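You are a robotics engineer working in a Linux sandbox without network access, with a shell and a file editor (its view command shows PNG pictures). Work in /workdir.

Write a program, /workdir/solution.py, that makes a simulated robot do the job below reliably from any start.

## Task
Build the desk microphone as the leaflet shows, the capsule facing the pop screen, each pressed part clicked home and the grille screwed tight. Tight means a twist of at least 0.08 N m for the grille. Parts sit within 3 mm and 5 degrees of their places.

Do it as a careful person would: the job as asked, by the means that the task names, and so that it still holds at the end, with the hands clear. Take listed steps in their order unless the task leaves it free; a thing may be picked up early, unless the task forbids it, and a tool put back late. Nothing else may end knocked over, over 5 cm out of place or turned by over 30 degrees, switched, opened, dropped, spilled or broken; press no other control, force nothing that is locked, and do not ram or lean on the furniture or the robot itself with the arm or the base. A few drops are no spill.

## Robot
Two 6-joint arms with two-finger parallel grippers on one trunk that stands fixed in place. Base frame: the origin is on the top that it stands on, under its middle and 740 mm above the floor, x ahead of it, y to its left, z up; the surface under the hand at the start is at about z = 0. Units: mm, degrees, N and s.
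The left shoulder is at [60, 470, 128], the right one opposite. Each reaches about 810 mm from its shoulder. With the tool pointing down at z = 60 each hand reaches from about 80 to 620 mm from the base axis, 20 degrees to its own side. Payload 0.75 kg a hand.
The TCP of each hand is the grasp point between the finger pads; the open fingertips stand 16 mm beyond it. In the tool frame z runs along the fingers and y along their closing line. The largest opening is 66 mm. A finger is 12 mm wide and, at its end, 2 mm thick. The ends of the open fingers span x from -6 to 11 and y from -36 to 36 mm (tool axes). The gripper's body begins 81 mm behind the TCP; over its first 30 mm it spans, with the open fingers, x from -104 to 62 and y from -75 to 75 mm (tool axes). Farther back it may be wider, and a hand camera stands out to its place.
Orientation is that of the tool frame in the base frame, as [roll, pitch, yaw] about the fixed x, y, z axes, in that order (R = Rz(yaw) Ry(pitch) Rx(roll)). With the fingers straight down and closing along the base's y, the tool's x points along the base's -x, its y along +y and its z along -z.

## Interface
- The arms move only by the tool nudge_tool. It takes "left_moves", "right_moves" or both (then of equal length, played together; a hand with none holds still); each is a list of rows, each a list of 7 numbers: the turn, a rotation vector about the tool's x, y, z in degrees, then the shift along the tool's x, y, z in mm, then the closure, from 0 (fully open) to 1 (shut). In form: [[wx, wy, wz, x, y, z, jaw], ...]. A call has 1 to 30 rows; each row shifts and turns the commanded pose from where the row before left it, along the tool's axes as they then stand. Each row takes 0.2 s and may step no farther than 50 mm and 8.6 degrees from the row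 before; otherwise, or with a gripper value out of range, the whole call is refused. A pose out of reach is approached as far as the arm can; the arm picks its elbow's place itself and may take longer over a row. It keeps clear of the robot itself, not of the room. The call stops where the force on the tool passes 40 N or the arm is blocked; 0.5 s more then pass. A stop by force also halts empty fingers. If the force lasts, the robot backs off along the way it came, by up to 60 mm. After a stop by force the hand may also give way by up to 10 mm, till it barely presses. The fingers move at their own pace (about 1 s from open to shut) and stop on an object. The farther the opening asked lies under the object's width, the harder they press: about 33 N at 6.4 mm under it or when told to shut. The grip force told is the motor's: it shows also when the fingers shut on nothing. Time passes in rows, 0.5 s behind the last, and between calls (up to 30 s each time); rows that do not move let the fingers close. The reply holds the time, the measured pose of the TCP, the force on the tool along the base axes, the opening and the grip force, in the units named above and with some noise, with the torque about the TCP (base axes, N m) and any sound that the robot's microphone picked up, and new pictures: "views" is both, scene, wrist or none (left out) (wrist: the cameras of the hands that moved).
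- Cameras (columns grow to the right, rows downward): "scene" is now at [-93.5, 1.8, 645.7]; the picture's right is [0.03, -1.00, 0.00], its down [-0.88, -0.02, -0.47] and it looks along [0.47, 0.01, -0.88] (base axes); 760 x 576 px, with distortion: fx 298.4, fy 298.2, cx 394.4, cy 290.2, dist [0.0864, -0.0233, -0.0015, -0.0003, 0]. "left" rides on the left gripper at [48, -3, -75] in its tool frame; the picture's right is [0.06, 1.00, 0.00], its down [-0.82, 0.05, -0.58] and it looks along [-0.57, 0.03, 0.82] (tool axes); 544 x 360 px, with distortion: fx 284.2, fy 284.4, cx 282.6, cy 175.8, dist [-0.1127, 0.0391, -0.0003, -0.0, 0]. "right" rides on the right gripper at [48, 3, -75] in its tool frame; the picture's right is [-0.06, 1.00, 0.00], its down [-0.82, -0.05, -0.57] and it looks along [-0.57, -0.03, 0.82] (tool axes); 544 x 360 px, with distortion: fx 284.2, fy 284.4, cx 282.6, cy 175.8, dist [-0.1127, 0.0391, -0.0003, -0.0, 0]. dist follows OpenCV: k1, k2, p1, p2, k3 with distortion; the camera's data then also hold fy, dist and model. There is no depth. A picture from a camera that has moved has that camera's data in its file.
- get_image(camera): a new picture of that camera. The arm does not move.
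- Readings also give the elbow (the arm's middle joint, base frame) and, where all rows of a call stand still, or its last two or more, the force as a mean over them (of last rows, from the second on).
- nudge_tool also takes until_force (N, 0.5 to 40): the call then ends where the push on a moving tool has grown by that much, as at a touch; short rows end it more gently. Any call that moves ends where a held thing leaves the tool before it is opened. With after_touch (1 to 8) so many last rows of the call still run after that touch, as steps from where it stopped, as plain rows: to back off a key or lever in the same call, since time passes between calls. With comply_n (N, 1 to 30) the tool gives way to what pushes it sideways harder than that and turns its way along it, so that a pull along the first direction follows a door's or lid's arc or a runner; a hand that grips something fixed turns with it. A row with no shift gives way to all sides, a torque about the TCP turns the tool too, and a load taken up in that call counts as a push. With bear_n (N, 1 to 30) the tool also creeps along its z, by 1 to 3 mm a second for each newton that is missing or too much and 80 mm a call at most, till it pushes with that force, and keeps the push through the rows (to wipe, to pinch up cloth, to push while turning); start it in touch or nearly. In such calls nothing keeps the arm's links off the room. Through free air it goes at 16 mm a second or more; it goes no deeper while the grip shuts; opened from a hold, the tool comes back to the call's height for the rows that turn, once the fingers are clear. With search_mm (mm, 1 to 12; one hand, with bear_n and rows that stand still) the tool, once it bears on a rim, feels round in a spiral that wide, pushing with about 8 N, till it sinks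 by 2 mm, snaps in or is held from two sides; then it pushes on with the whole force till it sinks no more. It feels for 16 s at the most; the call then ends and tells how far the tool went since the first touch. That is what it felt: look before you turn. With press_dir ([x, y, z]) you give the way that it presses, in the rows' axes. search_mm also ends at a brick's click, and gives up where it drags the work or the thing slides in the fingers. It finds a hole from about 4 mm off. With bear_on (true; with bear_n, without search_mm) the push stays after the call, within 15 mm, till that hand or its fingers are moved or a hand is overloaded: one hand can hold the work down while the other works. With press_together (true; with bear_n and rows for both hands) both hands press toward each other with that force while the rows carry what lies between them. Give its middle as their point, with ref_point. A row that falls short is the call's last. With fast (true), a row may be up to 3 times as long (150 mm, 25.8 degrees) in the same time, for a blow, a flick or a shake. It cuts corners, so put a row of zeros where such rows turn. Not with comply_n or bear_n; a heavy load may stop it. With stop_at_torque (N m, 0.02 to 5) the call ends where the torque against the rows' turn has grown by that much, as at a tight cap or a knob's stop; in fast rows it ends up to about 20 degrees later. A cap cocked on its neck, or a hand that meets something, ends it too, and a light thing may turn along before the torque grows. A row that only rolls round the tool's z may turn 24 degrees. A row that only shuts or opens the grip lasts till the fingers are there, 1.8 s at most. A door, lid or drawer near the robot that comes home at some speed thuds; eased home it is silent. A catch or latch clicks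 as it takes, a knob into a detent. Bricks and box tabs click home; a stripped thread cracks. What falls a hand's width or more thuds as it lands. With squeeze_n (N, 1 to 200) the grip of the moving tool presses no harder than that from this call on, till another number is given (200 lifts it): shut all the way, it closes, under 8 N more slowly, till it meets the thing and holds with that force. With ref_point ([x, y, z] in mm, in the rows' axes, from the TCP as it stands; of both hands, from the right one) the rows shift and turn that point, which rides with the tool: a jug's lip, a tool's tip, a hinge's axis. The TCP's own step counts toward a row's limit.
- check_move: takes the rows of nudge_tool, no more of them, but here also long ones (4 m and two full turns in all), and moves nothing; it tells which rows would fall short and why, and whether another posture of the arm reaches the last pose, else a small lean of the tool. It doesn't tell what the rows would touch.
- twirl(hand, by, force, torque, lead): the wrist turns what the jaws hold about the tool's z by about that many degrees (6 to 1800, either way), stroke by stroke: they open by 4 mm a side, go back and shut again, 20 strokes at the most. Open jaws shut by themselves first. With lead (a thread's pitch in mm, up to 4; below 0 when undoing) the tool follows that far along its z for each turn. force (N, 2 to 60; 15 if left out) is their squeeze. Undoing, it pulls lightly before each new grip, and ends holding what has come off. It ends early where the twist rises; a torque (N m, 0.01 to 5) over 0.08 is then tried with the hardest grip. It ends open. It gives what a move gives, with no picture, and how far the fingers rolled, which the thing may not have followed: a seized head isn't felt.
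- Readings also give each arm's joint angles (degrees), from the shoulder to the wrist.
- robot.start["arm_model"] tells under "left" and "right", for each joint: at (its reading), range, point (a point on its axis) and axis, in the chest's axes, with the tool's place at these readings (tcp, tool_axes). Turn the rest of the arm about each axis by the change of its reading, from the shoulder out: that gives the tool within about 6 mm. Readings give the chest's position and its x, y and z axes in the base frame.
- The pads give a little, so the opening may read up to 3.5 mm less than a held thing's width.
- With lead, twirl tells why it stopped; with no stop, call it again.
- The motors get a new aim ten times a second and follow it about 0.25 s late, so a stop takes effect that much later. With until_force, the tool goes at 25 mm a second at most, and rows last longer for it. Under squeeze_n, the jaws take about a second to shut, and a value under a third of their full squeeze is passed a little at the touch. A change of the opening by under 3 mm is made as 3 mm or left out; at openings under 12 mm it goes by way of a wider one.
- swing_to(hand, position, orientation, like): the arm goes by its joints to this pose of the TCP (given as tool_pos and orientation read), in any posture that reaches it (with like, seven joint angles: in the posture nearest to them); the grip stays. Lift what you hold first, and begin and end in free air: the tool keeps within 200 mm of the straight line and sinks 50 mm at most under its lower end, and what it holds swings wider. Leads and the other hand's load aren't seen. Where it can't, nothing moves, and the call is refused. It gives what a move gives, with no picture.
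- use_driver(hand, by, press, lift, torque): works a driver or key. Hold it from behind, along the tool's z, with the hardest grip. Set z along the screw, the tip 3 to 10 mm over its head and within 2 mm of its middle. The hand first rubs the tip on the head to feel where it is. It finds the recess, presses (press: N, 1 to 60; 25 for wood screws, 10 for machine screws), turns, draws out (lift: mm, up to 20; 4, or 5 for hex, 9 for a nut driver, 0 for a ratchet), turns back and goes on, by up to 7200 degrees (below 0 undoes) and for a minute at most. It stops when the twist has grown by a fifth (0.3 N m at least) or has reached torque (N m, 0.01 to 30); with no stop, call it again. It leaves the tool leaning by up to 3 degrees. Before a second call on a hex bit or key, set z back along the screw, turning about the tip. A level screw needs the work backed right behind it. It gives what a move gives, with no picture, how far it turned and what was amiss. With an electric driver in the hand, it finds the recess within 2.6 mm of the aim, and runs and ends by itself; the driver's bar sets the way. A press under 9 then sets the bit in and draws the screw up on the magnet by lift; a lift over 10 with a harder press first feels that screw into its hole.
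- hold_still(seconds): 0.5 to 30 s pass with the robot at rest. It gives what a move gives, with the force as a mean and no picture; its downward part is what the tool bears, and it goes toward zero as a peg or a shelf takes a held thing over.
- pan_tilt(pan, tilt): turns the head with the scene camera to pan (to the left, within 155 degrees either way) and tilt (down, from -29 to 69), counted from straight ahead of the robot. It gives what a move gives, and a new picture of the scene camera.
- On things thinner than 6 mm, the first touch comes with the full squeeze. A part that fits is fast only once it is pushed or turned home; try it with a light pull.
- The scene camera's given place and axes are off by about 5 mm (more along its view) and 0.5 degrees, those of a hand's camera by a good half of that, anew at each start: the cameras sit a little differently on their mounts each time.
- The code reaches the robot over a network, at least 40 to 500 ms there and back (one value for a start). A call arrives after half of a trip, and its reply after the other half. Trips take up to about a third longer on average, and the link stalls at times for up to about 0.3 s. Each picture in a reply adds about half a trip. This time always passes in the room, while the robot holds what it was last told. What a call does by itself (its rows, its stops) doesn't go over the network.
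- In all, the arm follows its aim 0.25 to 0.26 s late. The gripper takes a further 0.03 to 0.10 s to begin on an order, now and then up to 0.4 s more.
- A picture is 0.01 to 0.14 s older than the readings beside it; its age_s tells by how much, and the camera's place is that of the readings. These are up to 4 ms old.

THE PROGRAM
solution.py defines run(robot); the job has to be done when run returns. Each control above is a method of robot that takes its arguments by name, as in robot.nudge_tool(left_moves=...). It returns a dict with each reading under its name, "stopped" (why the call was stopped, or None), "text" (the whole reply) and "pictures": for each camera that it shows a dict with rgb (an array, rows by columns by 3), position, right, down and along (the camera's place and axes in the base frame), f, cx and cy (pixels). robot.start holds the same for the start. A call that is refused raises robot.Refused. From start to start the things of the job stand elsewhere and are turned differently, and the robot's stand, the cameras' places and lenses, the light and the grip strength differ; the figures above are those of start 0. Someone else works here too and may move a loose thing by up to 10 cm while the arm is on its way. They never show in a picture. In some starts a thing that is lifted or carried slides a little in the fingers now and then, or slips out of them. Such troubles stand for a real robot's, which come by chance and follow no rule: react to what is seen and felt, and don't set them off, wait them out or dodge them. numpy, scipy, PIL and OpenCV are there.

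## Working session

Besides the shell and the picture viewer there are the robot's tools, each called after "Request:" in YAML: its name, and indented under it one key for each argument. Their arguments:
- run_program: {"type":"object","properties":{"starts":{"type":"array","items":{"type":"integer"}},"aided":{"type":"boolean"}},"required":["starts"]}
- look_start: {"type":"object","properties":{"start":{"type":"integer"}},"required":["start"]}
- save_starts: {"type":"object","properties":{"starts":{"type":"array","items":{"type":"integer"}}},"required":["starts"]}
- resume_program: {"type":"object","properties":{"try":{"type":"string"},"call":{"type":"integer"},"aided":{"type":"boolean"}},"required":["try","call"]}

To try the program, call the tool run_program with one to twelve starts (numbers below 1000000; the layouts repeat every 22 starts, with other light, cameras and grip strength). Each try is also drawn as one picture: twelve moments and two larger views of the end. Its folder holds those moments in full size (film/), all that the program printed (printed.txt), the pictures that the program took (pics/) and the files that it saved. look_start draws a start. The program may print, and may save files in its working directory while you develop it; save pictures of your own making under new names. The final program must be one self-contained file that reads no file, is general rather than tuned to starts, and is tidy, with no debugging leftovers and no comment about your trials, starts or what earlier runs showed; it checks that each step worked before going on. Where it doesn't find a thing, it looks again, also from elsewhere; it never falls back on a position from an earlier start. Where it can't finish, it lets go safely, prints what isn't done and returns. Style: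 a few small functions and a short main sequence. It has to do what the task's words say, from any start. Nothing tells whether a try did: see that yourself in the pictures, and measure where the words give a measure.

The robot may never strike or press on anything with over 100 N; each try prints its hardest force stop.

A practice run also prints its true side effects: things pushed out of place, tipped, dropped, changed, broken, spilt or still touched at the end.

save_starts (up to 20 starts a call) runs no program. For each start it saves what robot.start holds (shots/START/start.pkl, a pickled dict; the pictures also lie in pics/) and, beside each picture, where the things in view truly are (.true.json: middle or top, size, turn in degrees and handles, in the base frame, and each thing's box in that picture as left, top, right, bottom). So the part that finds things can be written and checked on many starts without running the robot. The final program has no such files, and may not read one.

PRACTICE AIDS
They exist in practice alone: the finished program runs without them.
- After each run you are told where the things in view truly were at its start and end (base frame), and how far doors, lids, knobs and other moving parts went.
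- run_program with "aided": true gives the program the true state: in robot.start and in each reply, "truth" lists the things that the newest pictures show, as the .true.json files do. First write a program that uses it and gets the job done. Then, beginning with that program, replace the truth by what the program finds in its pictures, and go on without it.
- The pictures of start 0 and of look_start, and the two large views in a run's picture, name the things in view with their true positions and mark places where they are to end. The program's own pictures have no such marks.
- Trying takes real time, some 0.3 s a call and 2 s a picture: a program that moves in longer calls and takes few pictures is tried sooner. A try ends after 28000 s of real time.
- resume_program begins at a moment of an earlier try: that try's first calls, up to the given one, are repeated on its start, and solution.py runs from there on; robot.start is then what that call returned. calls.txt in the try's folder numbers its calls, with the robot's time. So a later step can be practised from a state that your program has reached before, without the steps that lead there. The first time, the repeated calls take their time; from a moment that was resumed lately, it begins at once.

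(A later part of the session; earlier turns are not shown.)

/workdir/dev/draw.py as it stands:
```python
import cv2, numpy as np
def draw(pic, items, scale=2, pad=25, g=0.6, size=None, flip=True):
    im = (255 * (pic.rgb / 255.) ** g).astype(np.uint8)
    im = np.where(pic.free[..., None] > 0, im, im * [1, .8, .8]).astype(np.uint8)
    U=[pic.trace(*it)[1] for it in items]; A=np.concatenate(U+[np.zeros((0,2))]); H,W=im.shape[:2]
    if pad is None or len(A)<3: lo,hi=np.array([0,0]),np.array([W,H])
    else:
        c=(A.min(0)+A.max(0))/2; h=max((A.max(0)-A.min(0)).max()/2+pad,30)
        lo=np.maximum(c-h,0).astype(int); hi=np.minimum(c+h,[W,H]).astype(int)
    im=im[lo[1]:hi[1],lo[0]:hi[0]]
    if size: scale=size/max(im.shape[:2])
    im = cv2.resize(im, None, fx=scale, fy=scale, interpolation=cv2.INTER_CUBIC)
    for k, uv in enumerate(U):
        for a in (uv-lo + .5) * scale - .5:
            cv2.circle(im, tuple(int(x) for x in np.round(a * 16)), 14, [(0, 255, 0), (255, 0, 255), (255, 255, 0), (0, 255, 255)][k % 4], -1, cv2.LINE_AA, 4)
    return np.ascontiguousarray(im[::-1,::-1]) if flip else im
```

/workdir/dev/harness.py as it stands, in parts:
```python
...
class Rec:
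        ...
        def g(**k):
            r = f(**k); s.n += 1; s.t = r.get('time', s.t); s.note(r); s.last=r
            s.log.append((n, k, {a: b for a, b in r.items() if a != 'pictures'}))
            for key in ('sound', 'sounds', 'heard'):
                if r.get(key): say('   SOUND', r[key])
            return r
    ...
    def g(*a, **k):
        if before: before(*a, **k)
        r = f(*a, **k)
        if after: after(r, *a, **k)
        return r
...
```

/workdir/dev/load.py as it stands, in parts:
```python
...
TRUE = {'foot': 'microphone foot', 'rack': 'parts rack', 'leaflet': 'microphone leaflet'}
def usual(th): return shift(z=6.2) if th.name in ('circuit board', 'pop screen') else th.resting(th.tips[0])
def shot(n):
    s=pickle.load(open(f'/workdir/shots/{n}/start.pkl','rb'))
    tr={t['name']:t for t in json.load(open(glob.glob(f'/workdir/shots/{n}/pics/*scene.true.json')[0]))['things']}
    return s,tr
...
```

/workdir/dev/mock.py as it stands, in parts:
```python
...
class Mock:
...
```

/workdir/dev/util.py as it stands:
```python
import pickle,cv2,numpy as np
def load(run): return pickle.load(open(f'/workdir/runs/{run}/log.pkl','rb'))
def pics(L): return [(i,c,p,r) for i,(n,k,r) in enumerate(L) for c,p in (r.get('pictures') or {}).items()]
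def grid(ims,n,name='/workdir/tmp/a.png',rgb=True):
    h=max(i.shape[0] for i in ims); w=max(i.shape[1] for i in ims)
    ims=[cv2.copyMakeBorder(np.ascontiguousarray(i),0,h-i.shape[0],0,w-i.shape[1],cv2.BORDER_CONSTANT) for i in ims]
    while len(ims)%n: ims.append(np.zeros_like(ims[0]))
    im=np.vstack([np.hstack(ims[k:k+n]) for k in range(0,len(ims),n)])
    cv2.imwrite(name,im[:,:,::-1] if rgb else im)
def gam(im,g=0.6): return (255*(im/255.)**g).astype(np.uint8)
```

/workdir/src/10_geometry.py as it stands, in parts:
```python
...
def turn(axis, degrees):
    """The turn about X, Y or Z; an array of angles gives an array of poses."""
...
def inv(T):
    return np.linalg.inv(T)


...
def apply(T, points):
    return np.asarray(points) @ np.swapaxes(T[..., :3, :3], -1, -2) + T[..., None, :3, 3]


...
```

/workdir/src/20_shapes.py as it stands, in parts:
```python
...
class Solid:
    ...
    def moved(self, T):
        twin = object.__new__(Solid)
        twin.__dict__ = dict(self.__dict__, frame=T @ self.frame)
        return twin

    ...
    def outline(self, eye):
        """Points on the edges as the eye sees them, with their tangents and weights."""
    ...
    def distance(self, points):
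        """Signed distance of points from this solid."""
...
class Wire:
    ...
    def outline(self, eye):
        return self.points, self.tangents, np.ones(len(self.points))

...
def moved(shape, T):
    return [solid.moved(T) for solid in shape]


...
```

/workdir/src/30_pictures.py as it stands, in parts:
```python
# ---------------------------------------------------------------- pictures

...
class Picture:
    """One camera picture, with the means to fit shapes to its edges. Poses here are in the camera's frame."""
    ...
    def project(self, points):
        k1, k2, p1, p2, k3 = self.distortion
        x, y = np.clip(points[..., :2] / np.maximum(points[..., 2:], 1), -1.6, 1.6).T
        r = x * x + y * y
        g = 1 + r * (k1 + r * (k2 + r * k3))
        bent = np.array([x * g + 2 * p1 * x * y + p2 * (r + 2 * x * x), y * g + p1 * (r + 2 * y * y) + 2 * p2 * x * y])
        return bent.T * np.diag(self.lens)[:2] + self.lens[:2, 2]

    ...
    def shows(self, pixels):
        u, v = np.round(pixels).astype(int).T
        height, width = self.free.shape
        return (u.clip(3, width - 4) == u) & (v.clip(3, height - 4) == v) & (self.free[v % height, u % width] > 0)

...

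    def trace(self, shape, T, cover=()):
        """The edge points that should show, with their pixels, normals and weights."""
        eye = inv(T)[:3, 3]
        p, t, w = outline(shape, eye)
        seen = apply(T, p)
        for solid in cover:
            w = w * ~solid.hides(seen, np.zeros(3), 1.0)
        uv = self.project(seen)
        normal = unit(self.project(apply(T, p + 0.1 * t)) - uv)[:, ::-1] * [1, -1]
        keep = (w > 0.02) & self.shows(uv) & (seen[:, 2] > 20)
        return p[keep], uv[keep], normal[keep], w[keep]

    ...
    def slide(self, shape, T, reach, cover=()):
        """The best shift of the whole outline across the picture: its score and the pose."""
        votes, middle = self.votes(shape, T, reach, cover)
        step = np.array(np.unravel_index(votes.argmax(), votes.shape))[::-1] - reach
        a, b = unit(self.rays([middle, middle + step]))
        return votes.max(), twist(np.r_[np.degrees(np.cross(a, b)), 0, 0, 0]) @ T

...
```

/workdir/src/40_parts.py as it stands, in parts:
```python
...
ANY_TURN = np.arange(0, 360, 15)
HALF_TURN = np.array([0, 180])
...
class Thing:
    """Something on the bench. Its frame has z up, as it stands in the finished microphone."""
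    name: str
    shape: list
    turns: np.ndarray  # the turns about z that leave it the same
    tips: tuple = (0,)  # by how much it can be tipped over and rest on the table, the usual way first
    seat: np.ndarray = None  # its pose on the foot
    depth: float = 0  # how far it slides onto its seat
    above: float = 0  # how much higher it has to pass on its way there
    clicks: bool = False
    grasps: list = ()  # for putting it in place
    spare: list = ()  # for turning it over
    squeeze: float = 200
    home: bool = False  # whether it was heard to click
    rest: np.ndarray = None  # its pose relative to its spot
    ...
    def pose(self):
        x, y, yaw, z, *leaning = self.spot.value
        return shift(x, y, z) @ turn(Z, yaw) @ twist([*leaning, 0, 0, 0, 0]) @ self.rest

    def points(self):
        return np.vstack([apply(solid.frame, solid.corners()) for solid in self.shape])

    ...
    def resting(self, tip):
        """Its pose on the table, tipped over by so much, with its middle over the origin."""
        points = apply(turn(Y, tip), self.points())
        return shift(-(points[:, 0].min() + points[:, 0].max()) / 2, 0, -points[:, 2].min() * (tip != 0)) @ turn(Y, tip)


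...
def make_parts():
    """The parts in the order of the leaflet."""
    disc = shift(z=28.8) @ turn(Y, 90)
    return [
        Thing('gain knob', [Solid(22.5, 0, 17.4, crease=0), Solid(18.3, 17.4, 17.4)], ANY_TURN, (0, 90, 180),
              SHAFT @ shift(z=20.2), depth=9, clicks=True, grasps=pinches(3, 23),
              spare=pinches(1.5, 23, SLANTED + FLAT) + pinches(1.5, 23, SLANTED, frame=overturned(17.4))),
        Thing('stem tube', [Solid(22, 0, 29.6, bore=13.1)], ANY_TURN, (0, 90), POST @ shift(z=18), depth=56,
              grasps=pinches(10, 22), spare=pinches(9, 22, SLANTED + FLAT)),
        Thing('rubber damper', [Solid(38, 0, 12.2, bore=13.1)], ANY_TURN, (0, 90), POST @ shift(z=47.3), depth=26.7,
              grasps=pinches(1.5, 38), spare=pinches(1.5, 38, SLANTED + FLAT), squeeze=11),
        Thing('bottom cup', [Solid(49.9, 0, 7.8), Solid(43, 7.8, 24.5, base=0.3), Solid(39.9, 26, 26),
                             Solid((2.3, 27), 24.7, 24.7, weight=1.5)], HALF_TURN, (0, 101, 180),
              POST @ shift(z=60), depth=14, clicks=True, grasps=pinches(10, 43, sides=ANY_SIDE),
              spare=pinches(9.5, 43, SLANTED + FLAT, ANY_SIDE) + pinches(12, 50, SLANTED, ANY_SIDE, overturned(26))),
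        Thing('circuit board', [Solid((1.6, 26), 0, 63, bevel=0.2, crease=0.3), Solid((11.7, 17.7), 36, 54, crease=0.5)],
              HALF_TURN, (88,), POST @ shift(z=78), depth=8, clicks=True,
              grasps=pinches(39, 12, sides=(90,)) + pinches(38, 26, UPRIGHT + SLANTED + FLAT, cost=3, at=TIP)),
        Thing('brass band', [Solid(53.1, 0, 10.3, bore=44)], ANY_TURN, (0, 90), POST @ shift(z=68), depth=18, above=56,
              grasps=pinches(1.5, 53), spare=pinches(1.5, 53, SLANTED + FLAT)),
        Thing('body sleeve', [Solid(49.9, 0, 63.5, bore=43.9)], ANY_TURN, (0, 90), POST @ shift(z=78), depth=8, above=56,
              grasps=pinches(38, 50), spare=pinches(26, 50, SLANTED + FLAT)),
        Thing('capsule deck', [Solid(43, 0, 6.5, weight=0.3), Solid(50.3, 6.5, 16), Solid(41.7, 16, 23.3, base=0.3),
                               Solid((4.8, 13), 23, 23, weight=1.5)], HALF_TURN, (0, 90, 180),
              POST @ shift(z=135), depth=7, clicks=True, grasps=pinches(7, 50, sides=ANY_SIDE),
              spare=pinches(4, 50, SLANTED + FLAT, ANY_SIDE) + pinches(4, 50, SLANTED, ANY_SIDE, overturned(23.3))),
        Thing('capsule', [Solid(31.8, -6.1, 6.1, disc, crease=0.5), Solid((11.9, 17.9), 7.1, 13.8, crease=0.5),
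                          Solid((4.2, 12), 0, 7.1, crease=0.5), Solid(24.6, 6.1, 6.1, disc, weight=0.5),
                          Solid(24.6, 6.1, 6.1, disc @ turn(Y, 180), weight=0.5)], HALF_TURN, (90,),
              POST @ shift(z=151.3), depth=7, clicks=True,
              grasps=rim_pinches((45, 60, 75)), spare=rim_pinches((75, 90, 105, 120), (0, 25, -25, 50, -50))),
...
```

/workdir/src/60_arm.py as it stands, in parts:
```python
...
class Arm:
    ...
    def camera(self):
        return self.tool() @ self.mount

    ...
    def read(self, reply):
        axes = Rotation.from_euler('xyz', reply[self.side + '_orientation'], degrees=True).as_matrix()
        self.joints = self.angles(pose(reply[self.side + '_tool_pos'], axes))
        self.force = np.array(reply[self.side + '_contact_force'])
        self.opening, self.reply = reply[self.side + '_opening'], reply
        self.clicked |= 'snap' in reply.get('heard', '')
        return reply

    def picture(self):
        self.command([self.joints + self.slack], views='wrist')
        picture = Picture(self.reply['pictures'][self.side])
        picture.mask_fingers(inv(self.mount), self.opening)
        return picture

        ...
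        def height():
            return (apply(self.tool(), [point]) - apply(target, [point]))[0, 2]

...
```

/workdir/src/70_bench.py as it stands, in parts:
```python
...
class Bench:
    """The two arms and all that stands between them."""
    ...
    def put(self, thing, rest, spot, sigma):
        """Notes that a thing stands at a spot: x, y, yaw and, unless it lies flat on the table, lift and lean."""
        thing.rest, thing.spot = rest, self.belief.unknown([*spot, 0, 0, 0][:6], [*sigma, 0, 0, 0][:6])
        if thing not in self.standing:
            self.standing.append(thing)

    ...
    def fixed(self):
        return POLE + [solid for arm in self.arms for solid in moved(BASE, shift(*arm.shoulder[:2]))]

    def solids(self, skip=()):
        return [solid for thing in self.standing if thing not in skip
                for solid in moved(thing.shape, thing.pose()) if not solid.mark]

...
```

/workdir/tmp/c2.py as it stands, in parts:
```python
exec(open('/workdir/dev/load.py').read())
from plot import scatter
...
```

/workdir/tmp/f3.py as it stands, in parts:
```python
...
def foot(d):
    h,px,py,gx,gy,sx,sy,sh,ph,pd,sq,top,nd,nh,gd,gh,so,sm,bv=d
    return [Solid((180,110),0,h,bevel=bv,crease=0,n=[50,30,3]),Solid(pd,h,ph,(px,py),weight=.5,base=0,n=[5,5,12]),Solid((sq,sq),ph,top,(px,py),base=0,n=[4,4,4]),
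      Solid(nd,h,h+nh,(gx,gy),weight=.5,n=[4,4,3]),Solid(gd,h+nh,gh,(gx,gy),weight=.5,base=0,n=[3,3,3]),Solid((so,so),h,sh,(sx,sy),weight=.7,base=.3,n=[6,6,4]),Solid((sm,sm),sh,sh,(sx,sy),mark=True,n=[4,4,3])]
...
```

View /workdir/tmp/a.png

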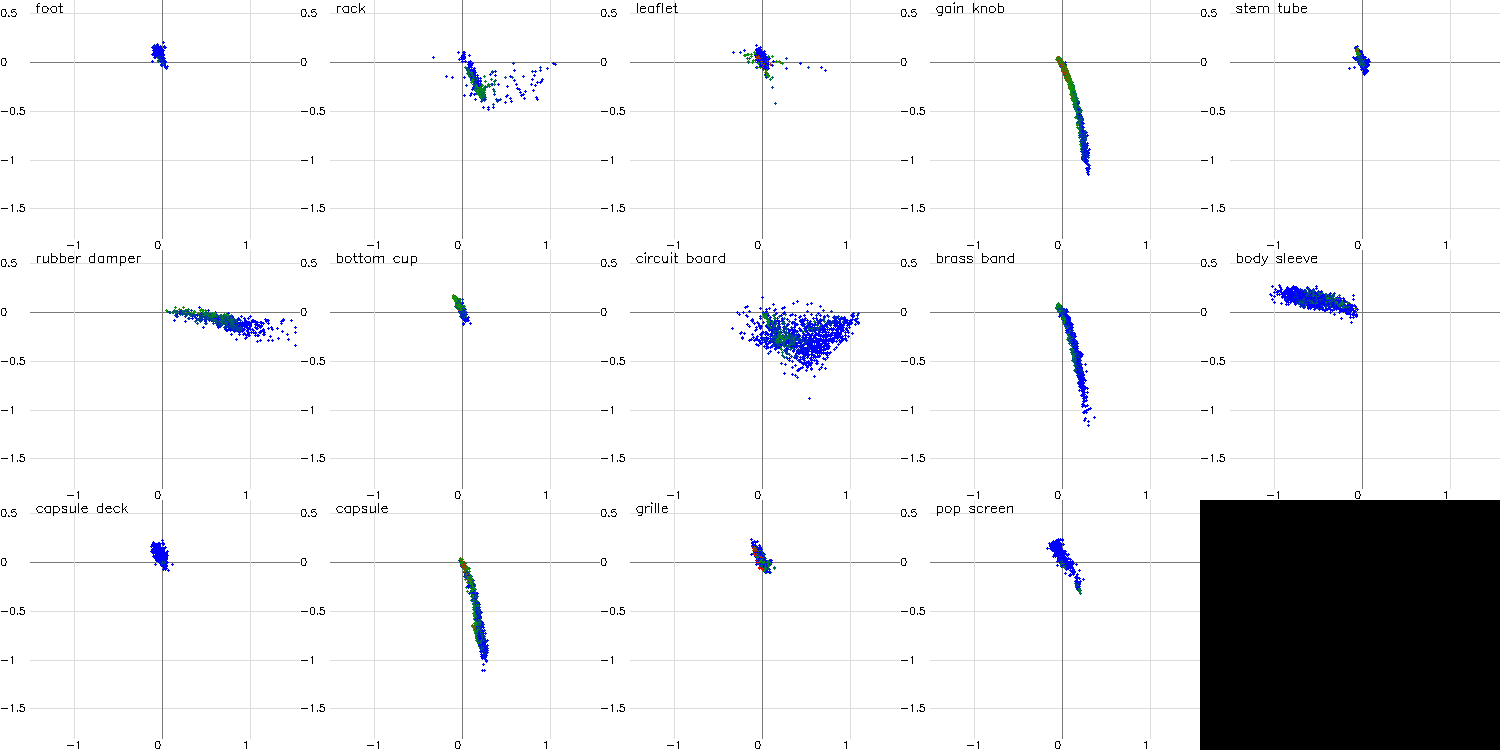

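```bash
cd /workdir; cp -r src tmp/src_016; python3 - <<'E'
import re
p='src/40_parts.py'; s=open(p).read()
s=s.replace("""    turns: np.ndarray  # the turns about z that leave it the same
""","""    turns: np.ndarray  # the turns about z that leave it the same
    tint: tuple  # how much lighter, redder and bluer than the table it looks, and how patchy
""")
T={'foot':(-0.75,-0.05,0.1,0.2),'rack':(-0.2,0.2,-0.25,0.25),'leaflet':(0.1,0,0,0.6),'gain knob':(-0.05,0.1,-0.3,0.25),'stem tube':(-0.35,0,0,0.3),'rubber damper':(-0.45,0.75,-0.1,0.3),
'bottom cup':(-0.1,-0.03,0.04,0.25),'circuit board':(-0.6,0.4,-0.2,0.3),'brass band':(-0.5,0.08,-0.25,0.25),'body sleeve':(-0.8,-0.6,0.13,0.5),'capsule deck':(-1.05,0,0.07,0.25),'capsule':(-0.25,0.15,-0.55,0.3),'grille':(-0.2,0,0.03,0.45),'pop screen':(-0.8,-0.03,0.1,0.3)}
for k,v in T.items():
    i=s.index(f"Thing('{k}'"); m=re.compile(r'(ANY_TURN|HALF_TURN|np\.array\(\[0\]\))').search(s,i)
    s=s[:m.end()]+f', {v}'+s[m.end():]
open(p,'w').write(s)
p='src/30_pictures.py'; s=open(p).read()
s=s.replace("""    def trace(self, shape""",'''    def silhouette(self, shape, T):
        mask = np.zeros_like(self.free)
        for solid in shape:
            corners = apply(T @ solid.frame, solid.corners())
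            if corners[:, 2].max() > 20:
                cv2.fillConvexPoly(mask, cv2.convexHull(self.project(corners).round().astype(np.int32)), 1)
        return mask

    def tints(self, bare):
        """For each pixel: how much lighter, redder and bluer it is than the bare pixels, and the first squared."""
        logs = np.log(self.tone ** 2 + 4)
        red, green, blue = np.moveaxis(logs - np.median(logs[bare], 0), 2, 0)
        light = (red + green + blue) / 3
        return np.dstack([light, red - green, blue - green, light ** 2])

    def trace(self, shape''')
open(p,'w').write(s)
E
cat > src/75_finding.py <<'E'
# ---------------------------------------------------------------- finding things in a picture

GRID = 3  # mm between the places that are tried
PLACES = np.stack(np.meshgrid(np.arange(-360, 600, GRID), np.arange(-540, 540, GRID), [0.0]), -1)[:, :, 0]
SURE = 0.2  # the score from which a find counts


def oddness(means, tint):
    """How unlike a tint the means of Picture.tints are; about 1 is still the same."""
    looks = np.concatenate([means[..., :3], np.sqrt(abs(means[..., 3:] - means[..., :1] ** 2))], -1)
    return np.linalg.norm((looks - tint) / ([0.3, 0.08, 0.1, 0.15] + np.abs(tint) * [0.25, 0.5, 0.6, 0.2]), axis=-1)


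class Search:
    """The search for one thing in one picture: colour tells where to try, the outline whether it is there."""

    def __init__(self, bench, picture, thing):
        self.picture, self.thing, self.view = picture, thing, inv(picture.camera)
        others = bench.fixed() + bench.solids([thing])
        self.cover, self.places = moved(others, self.view), PLACES.copy()
        plates = moved(bench.foot.shape[:1], bench.foot.pose()) if bench.foot in bench.standing and thing.astray else []
        for plate in plates:
            self.places[plate.distance(PLACES + 10 * Z) < 0, 2] = PLATE
        tall = [solid for solid in others if not any((solid.frame == plate.frame).all() for plate in plates)]
        self.open = (picture.free * (1 - cv2.dilate(picture.silhouette(tall, self.view), np.ones((5, 5))))).astype(np.float32)
        near = self.pixels(PLACES[np.linalg.norm(PLACES - [200, 0, 0], axis=-1) < 330])
        u, v = near[picture.shows(near)].round().astype(int).T
        bare = self.open[v, u] > 0
        self.tints = picture.tints((v[bare], u[bare]) if bare.sum() > 100 else picture.free > 0)

    def pixels(self, points):
        seen = apply(self.view, points.reshape(-1, 3))
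        return np.where(seen[:, 2:] > 40, self.picture.project(seen), -9).reshape(*points.shape[:-1], 2)

    def proposals(self, rest, count):
        """The places whose colours suit the thing best."""
        size = np.ptp(apply(rest, self.thing.points()), axis=0)
        width = int(np.sqrt(size[0] * size[1]) / GRID * 0.9) | 1
        at = self.pixels(self.places + size[2] / 2 * Z).astype(np.float32)
        sums, share = (cv2.blur(cv2.remap(image, at, None, cv2.INTER_LINEAR), (width, width))
                       for image in (self.tints * self.open[..., None], self.open))
        odd = oddness(sums / np.maximum(share, 0.01)[..., None], self.thing.tint) + 2 * (1 - share) ** 2
        for _ in range(count):
            best = np.unravel_index(odd.argmin(), odd.shape)
            if odd[best] > 2.5:
                return
            yield self.places[best]
            cv2.circle(odd, (int(best[1]), int(best[0])), int(0.7 * width), 9, -1)

    def rate(self, T, reach):
        """Slides the thing from T onto the edges near by: its score and its pose, at the same height."""
        shape, eye = self.thing.shape, self.picture.camera[:3, 3]
        votes, seen = self.picture.slide(shape, self.view @ T, reach, self.cover)
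        middle = self.thing.points().mean(0)
        before, after = apply(T, [middle])[0], apply(self.picture.camera @ seen, [middle])[0]
        return votes, pose(eye + (after - eye) * (before - eye)[2] / (after - eye)[2] - before) @ T

    def judge(self, T):
        """How surely the thing is at T, by its outline and its colours, with that pose trimmed."""
        votes, T = self.rate(T, 3)
        seen = self.view @ T
        inside = self.picture.silhouette(self.thing.shape, seen) * self.open > 0
        if not inside.any():
            return 0, T
        share = self.picture.trace(self.thing.shape, seen, self.cover)[3].sum() / outline(self.thing.shape, inv(seen)[:3, 3])[2].sum()
        return votes * np.sqrt(share) * np.exp(-oddness(self.tints[inside].mean(0), self.thing.tint) ** 2 / 6), T

    def best(self, tips):
        """The likeliest score, rest and spot."""
        finds = [(0, None, None)]
        for tip in tips:
            rest = self.thing.resting(tip)
            radius = np.linalg.norm(np.ptp(apply(rest, self.thing.points())[:, :2], axis=0)) / 2
            for place in self.proposals(rest, 3 if radius > 70 else 8):
                pixels = radius * self.picture.lens[0, 0] / np.linalg.norm(place - self.picture.camera[:3, 3])
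                span = 360 / len(self.thing.turns) if tip in (0, 180) else 360
                yaws = np.arange(0, span, np.clip(200 / pixels, 5, 15) if span > 15 else span)
                tries = [(*self.rate(pose(place) @ turn(Z, yaw) @ rest, int(0.6 * pixels) + 4), yaw) for yaw in yaws]
                for _, T, yaw in sorted(tries, key=lambda t: -t[0])[:3]:
                    score, T = self.judge(T)
                    finds.append((score, rest, [*(T @ inv(rest))[:2, 3], yaw, place[2]]))
        return max(finds, key=lambda find: find[0])


E
sed -i 's/^    home: bool = False.*/&\n    astray: bool = False  # whether it may have fallen, any way up/; s/^POST, SHAFT, SOCKET = .*/&\nPLATE = 18  # the height of the foot'"'"'s plate/' src/40_parts.py
cat > tmp/c3.py <<'E'
exec(open('/workdir/dev/load.py').read())
import time
R={}
for n in eval(sys.argv[1]):
    s,tr=shot(n); p=Picture(s['pictures']['scene']); b=Bench(Mock(n)); out=[]; t0=time.process_time()
    for th in [b.foot,b.rack,b.leaflet,*b.parts]:
        t=tr.get(TRUE.get(th.name,th.name))
        if th.name in ('circuit board','pop screen'):
            b.put(th,usual(th),[*t['centre'][:2],t['yaw']],[1,1,1]); continue
        sc,rest,spot=Search(b,p,th).best(th.tips[:1])
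        err=np.linalg.norm(np.array(spot[:2])-t['centre'][:2]) if t and spot else -1
        dy=(spot[2]-t['yaw']+180/len(th.turns))%(360/len(th.turns))-180/len(th.turns) if t and spot else 0
        if th.name=='grille' and t and spot: dy=(spot[2]-t['yaw']+180)%360-180
        if len(th.turns)>2 and th.name!='grille': dy=0
        ok=0<=err<22 and abs(dy)<16
        R.setdefault(th.name,[]).append((ok,sc,err))
        if not ok or sc<.2: out.append(f'{th.name} sc {sc:.2f} err {err:.0f} dyaw {dy:.0f}')
        if sc>.1: b.put(th,rest,spot,[1,1,1])
    print(n,f'{time.process_time()-t0:.1f}s',out,flush=True)
for k,v in R.items():
    v=np.array(v); g=v[v[:,0]>0]; print(k.ljust(14),len(g),'/',len(v),'score',np.percentile(g[:,1],[0,10,50]),'err',np.percentile(g[:,2],[50,100]))
E
timeout 550 python3 tmp/c3.py "range(22)"
```

```text
0 8.1s ['stem tube sc 0.46 err 649 dyaw 0', 'bottom cup sc 0.25 err 211 dyaw -45', 'grille sc 0.42 err 20 dyaw 123']
1 8.5s ['leaflet sc 0.59 err -1 dyaw 0', 'stem tube sc 0.37 err 131 dyaw 0', 'bottom cup sc 0.35 err 402 dyaw -73', 'brass band sc 0.44 err 366 dyaw 0', 'capsule sc 0.24 err 535 dyaw -15', 'grille sc 0.39 err 355 dyaw 166']
2 8.3s ['stem tube sc 0.30 err 138 dyaw 0', 'grille sc 0.36 err 789 dyaw -153']
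3 8.4s ['bottom cup sc 0.29 err 349 dyaw 80', 'grille sc 0.34 err 362 dyaw -96']
4 8.6s ['leaflet sc 0.21 err 217 dyaw 1', 'stem tube sc 0.36 err 205 dyaw 0', 'bottom cup sc 0.32 err 338 dyaw 76', 'brass band sc 0.50 err 506 dyaw 0', 'body sleeve sc 0.39 err 318 dyaw 0', 'capsule deck sc 0.35 err 391 dyaw 66', 'capsule sc 0.34 err 518 dyaw 80', 'grille sc 0.30 err 294 dyaw 54']
5 8.4s ['leaflet sc 0.54 err 37 dyaw 0', 'bottom cup sc 0.23 err 109 dyaw -6', 'capsule deck sc 0.75 err 14 dyaw 17']
6 8.6s ['rack sc 0.43 err -1 dyaw 0', 'leaflet sc 0.17 err -1 dyaw 0', 'stem tube sc 0.22 err 379 dyaw 0', 'bottom cup sc 0.53 err 5 dyaw -16', 'capsule deck sc 0.37 err 603 dyaw -77', 'grille sc 0.34 err 15 dyaw -93']
7 7.8s ['stem tube sc 0.38 err 143 dyaw 0', 'bottom cup sc 0.35 err 157 dyaw 58']
8 7.7s ['rack sc 0.60 err -1 dyaw 0', 'leaflet sc 0.46 err 31 dyaw 2', 'bottom cup sc 0.43 err 727 dyaw 76', 'capsule deck sc 0.70 err 7 dyaw -25', 'grille sc 0.38 err 815 dyaw 118']
9 7.5s ['stem tube sc 0.23 err 562 dyaw 0', 'bottom cup sc 0.46 err 308 dyaw 75', 'capsule deck sc 0.31 err 246 dyaw 80', 'grille sc 0.50 err 181 dyaw 17']
10 8.5s ['grille sc 0.39 err 12 dyaw -78']
11 7.6s ['leaflet sc 0.44 err 31 dyaw -2', 'bottom cup sc 0.33 err 265 dyaw -15', 'capsule deck sc 0.69 err 7 dyaw -24', 'grille sc 0.37 err 390 dyaw -23']
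12 8.2s ['leaflet sc 0.25 err 185 dyaw 175', 'grille sc 0.28 err 245 dyaw -5']
13 7.9s ['leaflet sc 0.21 err 74 dyaw -152', 'stem tube sc 0.55 err 359 dyaw 0', 'grille sc 0.47 err 26 dyaw 97']
14 7.5s ['leaflet sc 0.20 err 231 dyaw -177', 'grille sc 0.58 err 469 dyaw 104']
15 8.2s ['leaflet sc 0.19 err -1 dyaw 0', 'gain knob sc 0.41 err 580 dyaw 0', 'grille sc 0.55 err 408 dyaw 73']
16 8.1s ['leaflet sc 0.51 err -1 dyaw 0', 'capsule deck sc 0.26 err 969 dyaw -24']
17 7.5s ['stem tube sc 0.35 err 570 dyaw 0', 'grille sc 0.40 err 852 dyaw -23']
18 7.9s ['bottom cup sc 0.38 err 471 dyaw 48', 'grille sc 0.36 err 641 dyaw -10']
19 7.5s ['leaflet sc 0.31 err 197 dyaw 171', 'stem tube sc 0.33 err 309 dyaw 0', 'capsule deck sc 0.33 err 279 dyaw 89', 'grille sc 0.56 err 417 dyaw -98']
20 7.4s ['bottom cup sc 0.43 err 330 dyaw 35', 'grille sc 0.32 err 340 dyaw 88']
21 7.8s ['leaflet sc 0.52 err 29 dyaw 1', 'grille sc 0.43 err 237 dyaw 147']
foot           22 / 22 score [0.56 0.57 0.64] err [ 4.68 11.29]
rack           20 / 22 score [0.45 0.49 0.54] err [ 6.24 15.11]
leaflet        9 / 22 score [0.27 0.31 0.45] err [11.59 19.02]
gain knob      21 / 22 score [0.6  0.62 0.74] err [ 6.68 16.84]
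stem tube      12 / 22 score [0.47 0.49 0.55] err [ 7.7  14.11]
rubber damper  22 / 22 score [0.69 0.77 0.81] err [ 5.45 13.13]
bottom cup     10 / 22 score [0.34 0.34 0.46] err [5.88 9.83]
brass band     20 / 22 score [0.69 0.71 0.76] err [ 5.9  13.93]
body sleeve    21 / 22 score [0.43 0.7  0.78] err [ 4.68 15.1 ]
capsule deck   14 / 22 score [0.69 0.69 0.71] err [ 6.52 11.94]
capsule        20 / 22 score [0.53 0.54 0.6 ] err [ 6.15 12.44]
grille         3 / 22 score [0.44 0.45 0.5 ] err [ 5.49 12.29]
```

```bash
cd /workdir; cat > tmp/c4.py <<'E'
exec(open('/workdir/dev/load.py').read())
ims=[]
for n in eval(sys.argv[1]):
    s,tr=shot(n); p=Picture(s['pictures']['scene']); b=Bench(Mock(n)); items=[]
    for th in [b.foot,b.rack,b.leaflet,*b.parts]:
        t=tr.get(TRUE.get(th.name,th.name))
        if th.name in ('circuit board','pop screen'):
            b.put(th,usual(th),[*t['centre'][:2],t['yaw']],[1,1,1]); continue
        sc,rest,spot=Search(b,p,th).best(th.tips[:1])
        if sc>.1: b.put(th,rest,spot,[1,1,1]); items.append((th,sc))
    im=draw(p,[(th.shape,inv(p.camera)@th.pose()) for th,_ in items],scale=1,pad=None,flip=False,g=.8)
    for th,sc in items: cv2.putText(im,f'{th.name.split()[-1]} {sc:.2f}',tuple(p.project(apply(inv(p.camera)@th.pose(),[[0,0,0]]))[0].astype(int)+[8,18]),0,.38,(255,255,0))
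    ims.append(im[:520])
grid(ims,2)
E
python3 tmp/c4.py "[0,4,13,19]"
```

```text
(no output)
```

View /workdir/tmp/a.png

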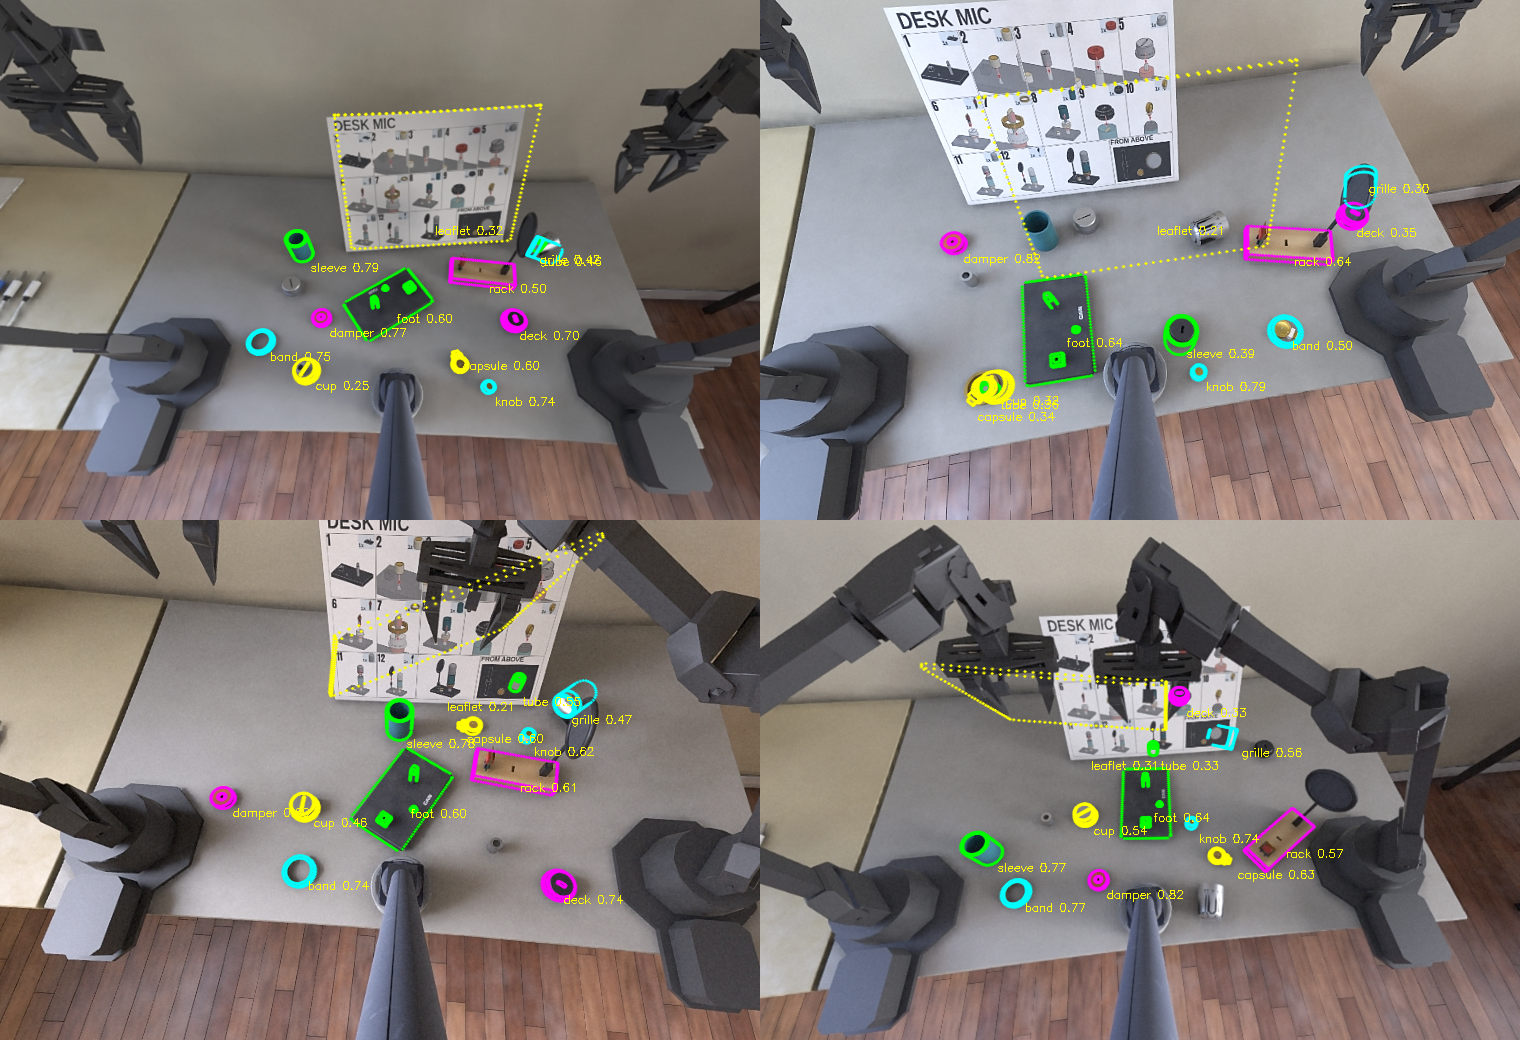

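```bash
cd /workdir; ls; wc -l src/*; cat src/10_geometry.py src/20_shapes.py
```

```text
__pycache__
dev
pics
runs
shots
solution.py
src
start0
tmp
   79 src/10_geometry.py
  128 src/20_shapes.py
  174 src/30_pictures.py
  124 src/40_parts.py
   52 src/50_belief.py
  203 src/60_arm.py
  127 src/70_bench.py
   84 src/75_finding.py
  115 src/80_plans.py
  138 src/85_steps.py
 1224 total
"""Builds the desk microphone from its leaflet.

Things are found by fitting their outlines to the pictures. Every fit also calibrates the arms,
whose readings are some degrees off. Lengths are in mm, angles in degrees, poses are 4 x 4 matrices.
"""
import itertools
import re
from dataclasses import dataclass

import cv2
import numpy as np
from scipy.optimize import linear_sum_assignment
from scipy.spatial.transform import Rotation


class Trouble(Exception):
    """A step did not work; the text tells how."""


# ---------------------------------------------------------------- poses

X, Y, Z = np.eye(3)


def unit(v):
    v = np.asarray(v, float)
    return v / np.maximum(np.linalg.norm(v, axis=-1, keepdims=True), 1e-9)


def pose(place=(0, 0, 0), axes=np.eye(3)):
    T = np.eye(4)
    T[:3, :3], T[:3, 3] = axes, place
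    return T


def shift(x=0, y=0, z=0):
    return pose((x, y, z))


def turn(axis, degrees):
    """The turn about X, Y or Z; an array of angles gives an array of poses."""
    i, j = (np.argmax(axis) + np.array([1, 2])) % 3
    a = np.radians(degrees)
    T = np.zeros(np.shape(a) + (4, 4)) + np.eye(4)
    T[..., i, i], T[..., i, j], T[..., j, i], T[..., j, j] = np.cos(a), -np.sin(a), np.sin(a), np.cos(a)
    return T


def twist(v):
    """The pose given by a rotation vector and a shift."""
    return pose(v[3:], Rotation.from_rotvec(v[:3], degrees=True).as_matrix())


def untwist(T):
    return np.r_[Rotation.from_matrix(T[:3, :3]).as_rotvec(degrees=True), T[:3, 3]]


def inv(T):
    return np.linalg.inv(T)


def between(A, B):
    """The twist that leads from A to B, in the axes of A."""
    return untwist(inv(A) @ B)


def apply(T, points):
    return np.asarray(points) @ np.swapaxes(T[..., :3, :3], -1, -2) + T[..., None, :3, 3]


def heading(v):
    return np.degrees(np.arctan2(v[1], v[0]))


def lean(T):
    """How far the z axis of a pose is from upright."""
    return np.degrees(np.arccos(np.clip(T[..., 2, 2], -1, 1)))


# ---------------------------------------------------------------- shapes

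class Solid:
    """A cylinder (size: diameter) or a box (size: two sides) that reaches from z0 to z1 in its frame.

    bevel rounds its edges, bore opens a round hole in its top, and with z0 = z1 it is a mere mark on a
    surface. weight, crease and base tell how well its outline, its inner edges and its lower edge show.
    """

    def __init__(self, size, z0, z1, frame=np.eye(4), bevel=0.4, bore=0, weight=1.0, crease=1.0, base=1.0):
        self.round = np.isscalar(size)
        self.half = np.r_[np.broadcast_to(size, 2), z1 - z0] / 2
        self.frame = frame @ shift(z=(z0 + z1) / 2)
        self.mark = z0 == z1
        self.bevel = 0 if self.mark else bevel
        self.bore, self.weight, self.crease, self.base = bore, weight, crease, base
        self.edges = self.rims() if self.round else self.box_edges()

    def moved(self, T):
        twin = object.__new__(Solid)
        twin.__dict__ = dict(self.__dict__, frame=T @ self.frame)
        return twin

    @staticmethod
    def spots(half):
        """Evenly spread places along an edge."""
        n = int(np.clip(round(half / 1.2), 3, 30))
        return half * np.linspace(-1, 1, 2 * n + 1)[1::2, None]

    @staticmethod
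    def pack(edges):
        """Rows of points, tangents and the normals of the two faces that meet there."""
        return np.concatenate([np.stack(np.broadcast_arrays(*edge)) for edge in edges], 1)

    def rims(self):
        r, _, h = self.half - self.bevel
        out = turn(Z, np.linspace(0, 360, 12 + 2 * int(r), endpoint=False))[:, :3, 0]
        along = np.cross(Z, out)
        edges = [(r * out + up * h * Z, along, up * Z, out) for up in ((1,) if self.mark else (1, -1))]
        if self.bore:
            edges.append((self.bore / 2 * out + h * Z, along, Z, unit(Z - out)))
        return self.pack(edges)

    def box_edges(self):
        h, E = self.half - self.bevel, np.eye(3)
        return self.pack([(self.spots(h[i]) * E[i] + a * h[j] * E[j] + b * h[k] * E[k], E[i], b * E[k], a * E[j])
                          for i, j, k in ((0, 1, 2), (1, 0, 2), (2, 0, 1)) for a in (1, -1) for b in (1, -1)
                          if not self.mark or (k == 2 and b == 1)])

    def corners(self):
        """Points that span the solid, in its frame."""
        if self.round:
            return np.vstack([turn(Z, np.arange(0, 360, 30))[:, :3, :3] @ (self.half * [1, 0, up]) for up in (1, -1)])
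        return self.half * np.array(list(itertools.product((1, -1), repeat=3)))

    def limbs(self, eye):
        """The two lines where the side of a cylinder turns away from the eye."""
        r, _, h = self.half - self.bevel
        wide = np.degrees(np.arccos(self.half[0] / max(np.hypot(*eye[:2]), self.half[0])))
        return self.pack([(r * out + self.spots(0.9 * h) * Z, Z, out, out)
                          for out in turn(Z, heading(eye) + np.array([wide, -wide]))[:, :3, 0]])

    def outline(self, eye):
        """Points on the edges as the eye sees them, with their tangents and weights."""
        eye = (eye - self.frame[:3, 3]) @ self.frame[:3, :3]
        p, t, a, b = np.hstack([self.edges, self.limbs(eye)]) if self.round and not self.mark else self.edges
        sight = unit(eye - p)
        fa, fb = (a * sight).sum(1), (b * sight).sum(1)
        limb, crease = (a == b).all(1), (fa > 0) & (fb > 0)
        bulge = np.where((crease | limb)[:, None], a + b, a * abs(fb)[:, None] + b * abs(fa)[:, None])
        w = np.where(crease, self.crease * np.clip(4 * np.minimum(fa, fb), 0, 1), (fa > 0) | (fb > 0))
        w = np.where(limb, np.clip(4 * np.hypot(sight[:, 0], sight[:, 1]) - 0.4, 0, 1), w)
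        w = (fa > 0.15) if self.mark else w * np.where(a[:, 2] < 0, self.base, 1)
        return apply(self.frame, p + self.bevel * unit(bulge)), t @ self.frame[:3, :3].T, self.weight * w

    def hides(self, points, eye, grow=-0.4):
        """Which of the points lie behind this solid."""
        if self.mark:
            return np.zeros(len(points), bool)
        o, d = (eye - self.frame[:3, 3]) @ self.frame[:3, :3], (points - eye) @ self.frame[:3, :3] + 1e-9
        h = self.half + grow
        ends = np.sort([(-h - o) / d, (h - o) / d], 0)
        near, far = ends[0].max(1), ends[1].min(1)
        if self.round:
            a, b = (d[:, :2] ** 2).sum(1), d[:, :2] @ o[:2]
            root = np.sqrt(np.maximum(b * b - a * (o[:2] @ o[:2] - h[0] ** 2), 0))
            near, far = np.maximum(near, (-b - root) / a), np.minimum(far, (-b + root) / a)
        entry, end = (np.linalg.norm(o[:2] + d[:, :2] * k, axis=1) for k in (near[:, None], 1))
        return (near < far) & (near < 1) & (far > 0) & (np.maximum(entry, end) >= self.bore / 2 - grow * (self.bore > 0))

    def distance(self, points):
        """Signed distance of points from this solid."""
        p = abs((points - self.frame[:3, 3]) @ self.frame[:3, :3])
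        if self.round:
            p = np.stack([np.hypot(p[..., 0], p[..., 1]), p[..., 2]], -1)
        p = p - self.half[-p.shape[-1]:]
        return np.linalg.norm(np.maximum(p, 0), axis=-1) + np.minimum(p.max(-1), 0)


class Wire:
    """Straight edges that always show, each given by its ends."""

    def __init__(self, lines):
        self.points = np.concatenate([np.linspace(a, b, 18)[1:-1] for a, b in lines])
        self.tangents = np.repeat([unit(b - a) for a, b in lines], 16, 0)

    def outline(self, eye):
        return self.points, self.tangents, np.ones(len(self.points))

    def hides(self, points, eye):
        return np.zeros(len(points), bool)


def moved(shape, T):
    return [solid.moved(T) for solid in shape]


def outline(shape, eye):
    """The edges of a list of solids; what they hide of each other has no weight."""
    lines = [solid.outline(eye) for solid in shape]
    owner = np.repeat(np.arange(len(shape)), [len(line[0]) for line in lines])
    p, t, w = (np.concatenate(column) for column in zip(*lines))
    p, t, w, owner = p[w > 0], t[w > 0], w[w > 0], owner[w > 0]
    for k, solid in enumerate(shape):
        w = w * ((owner == k) | ~solid.hides(p, eye))
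    return p, t, w
```

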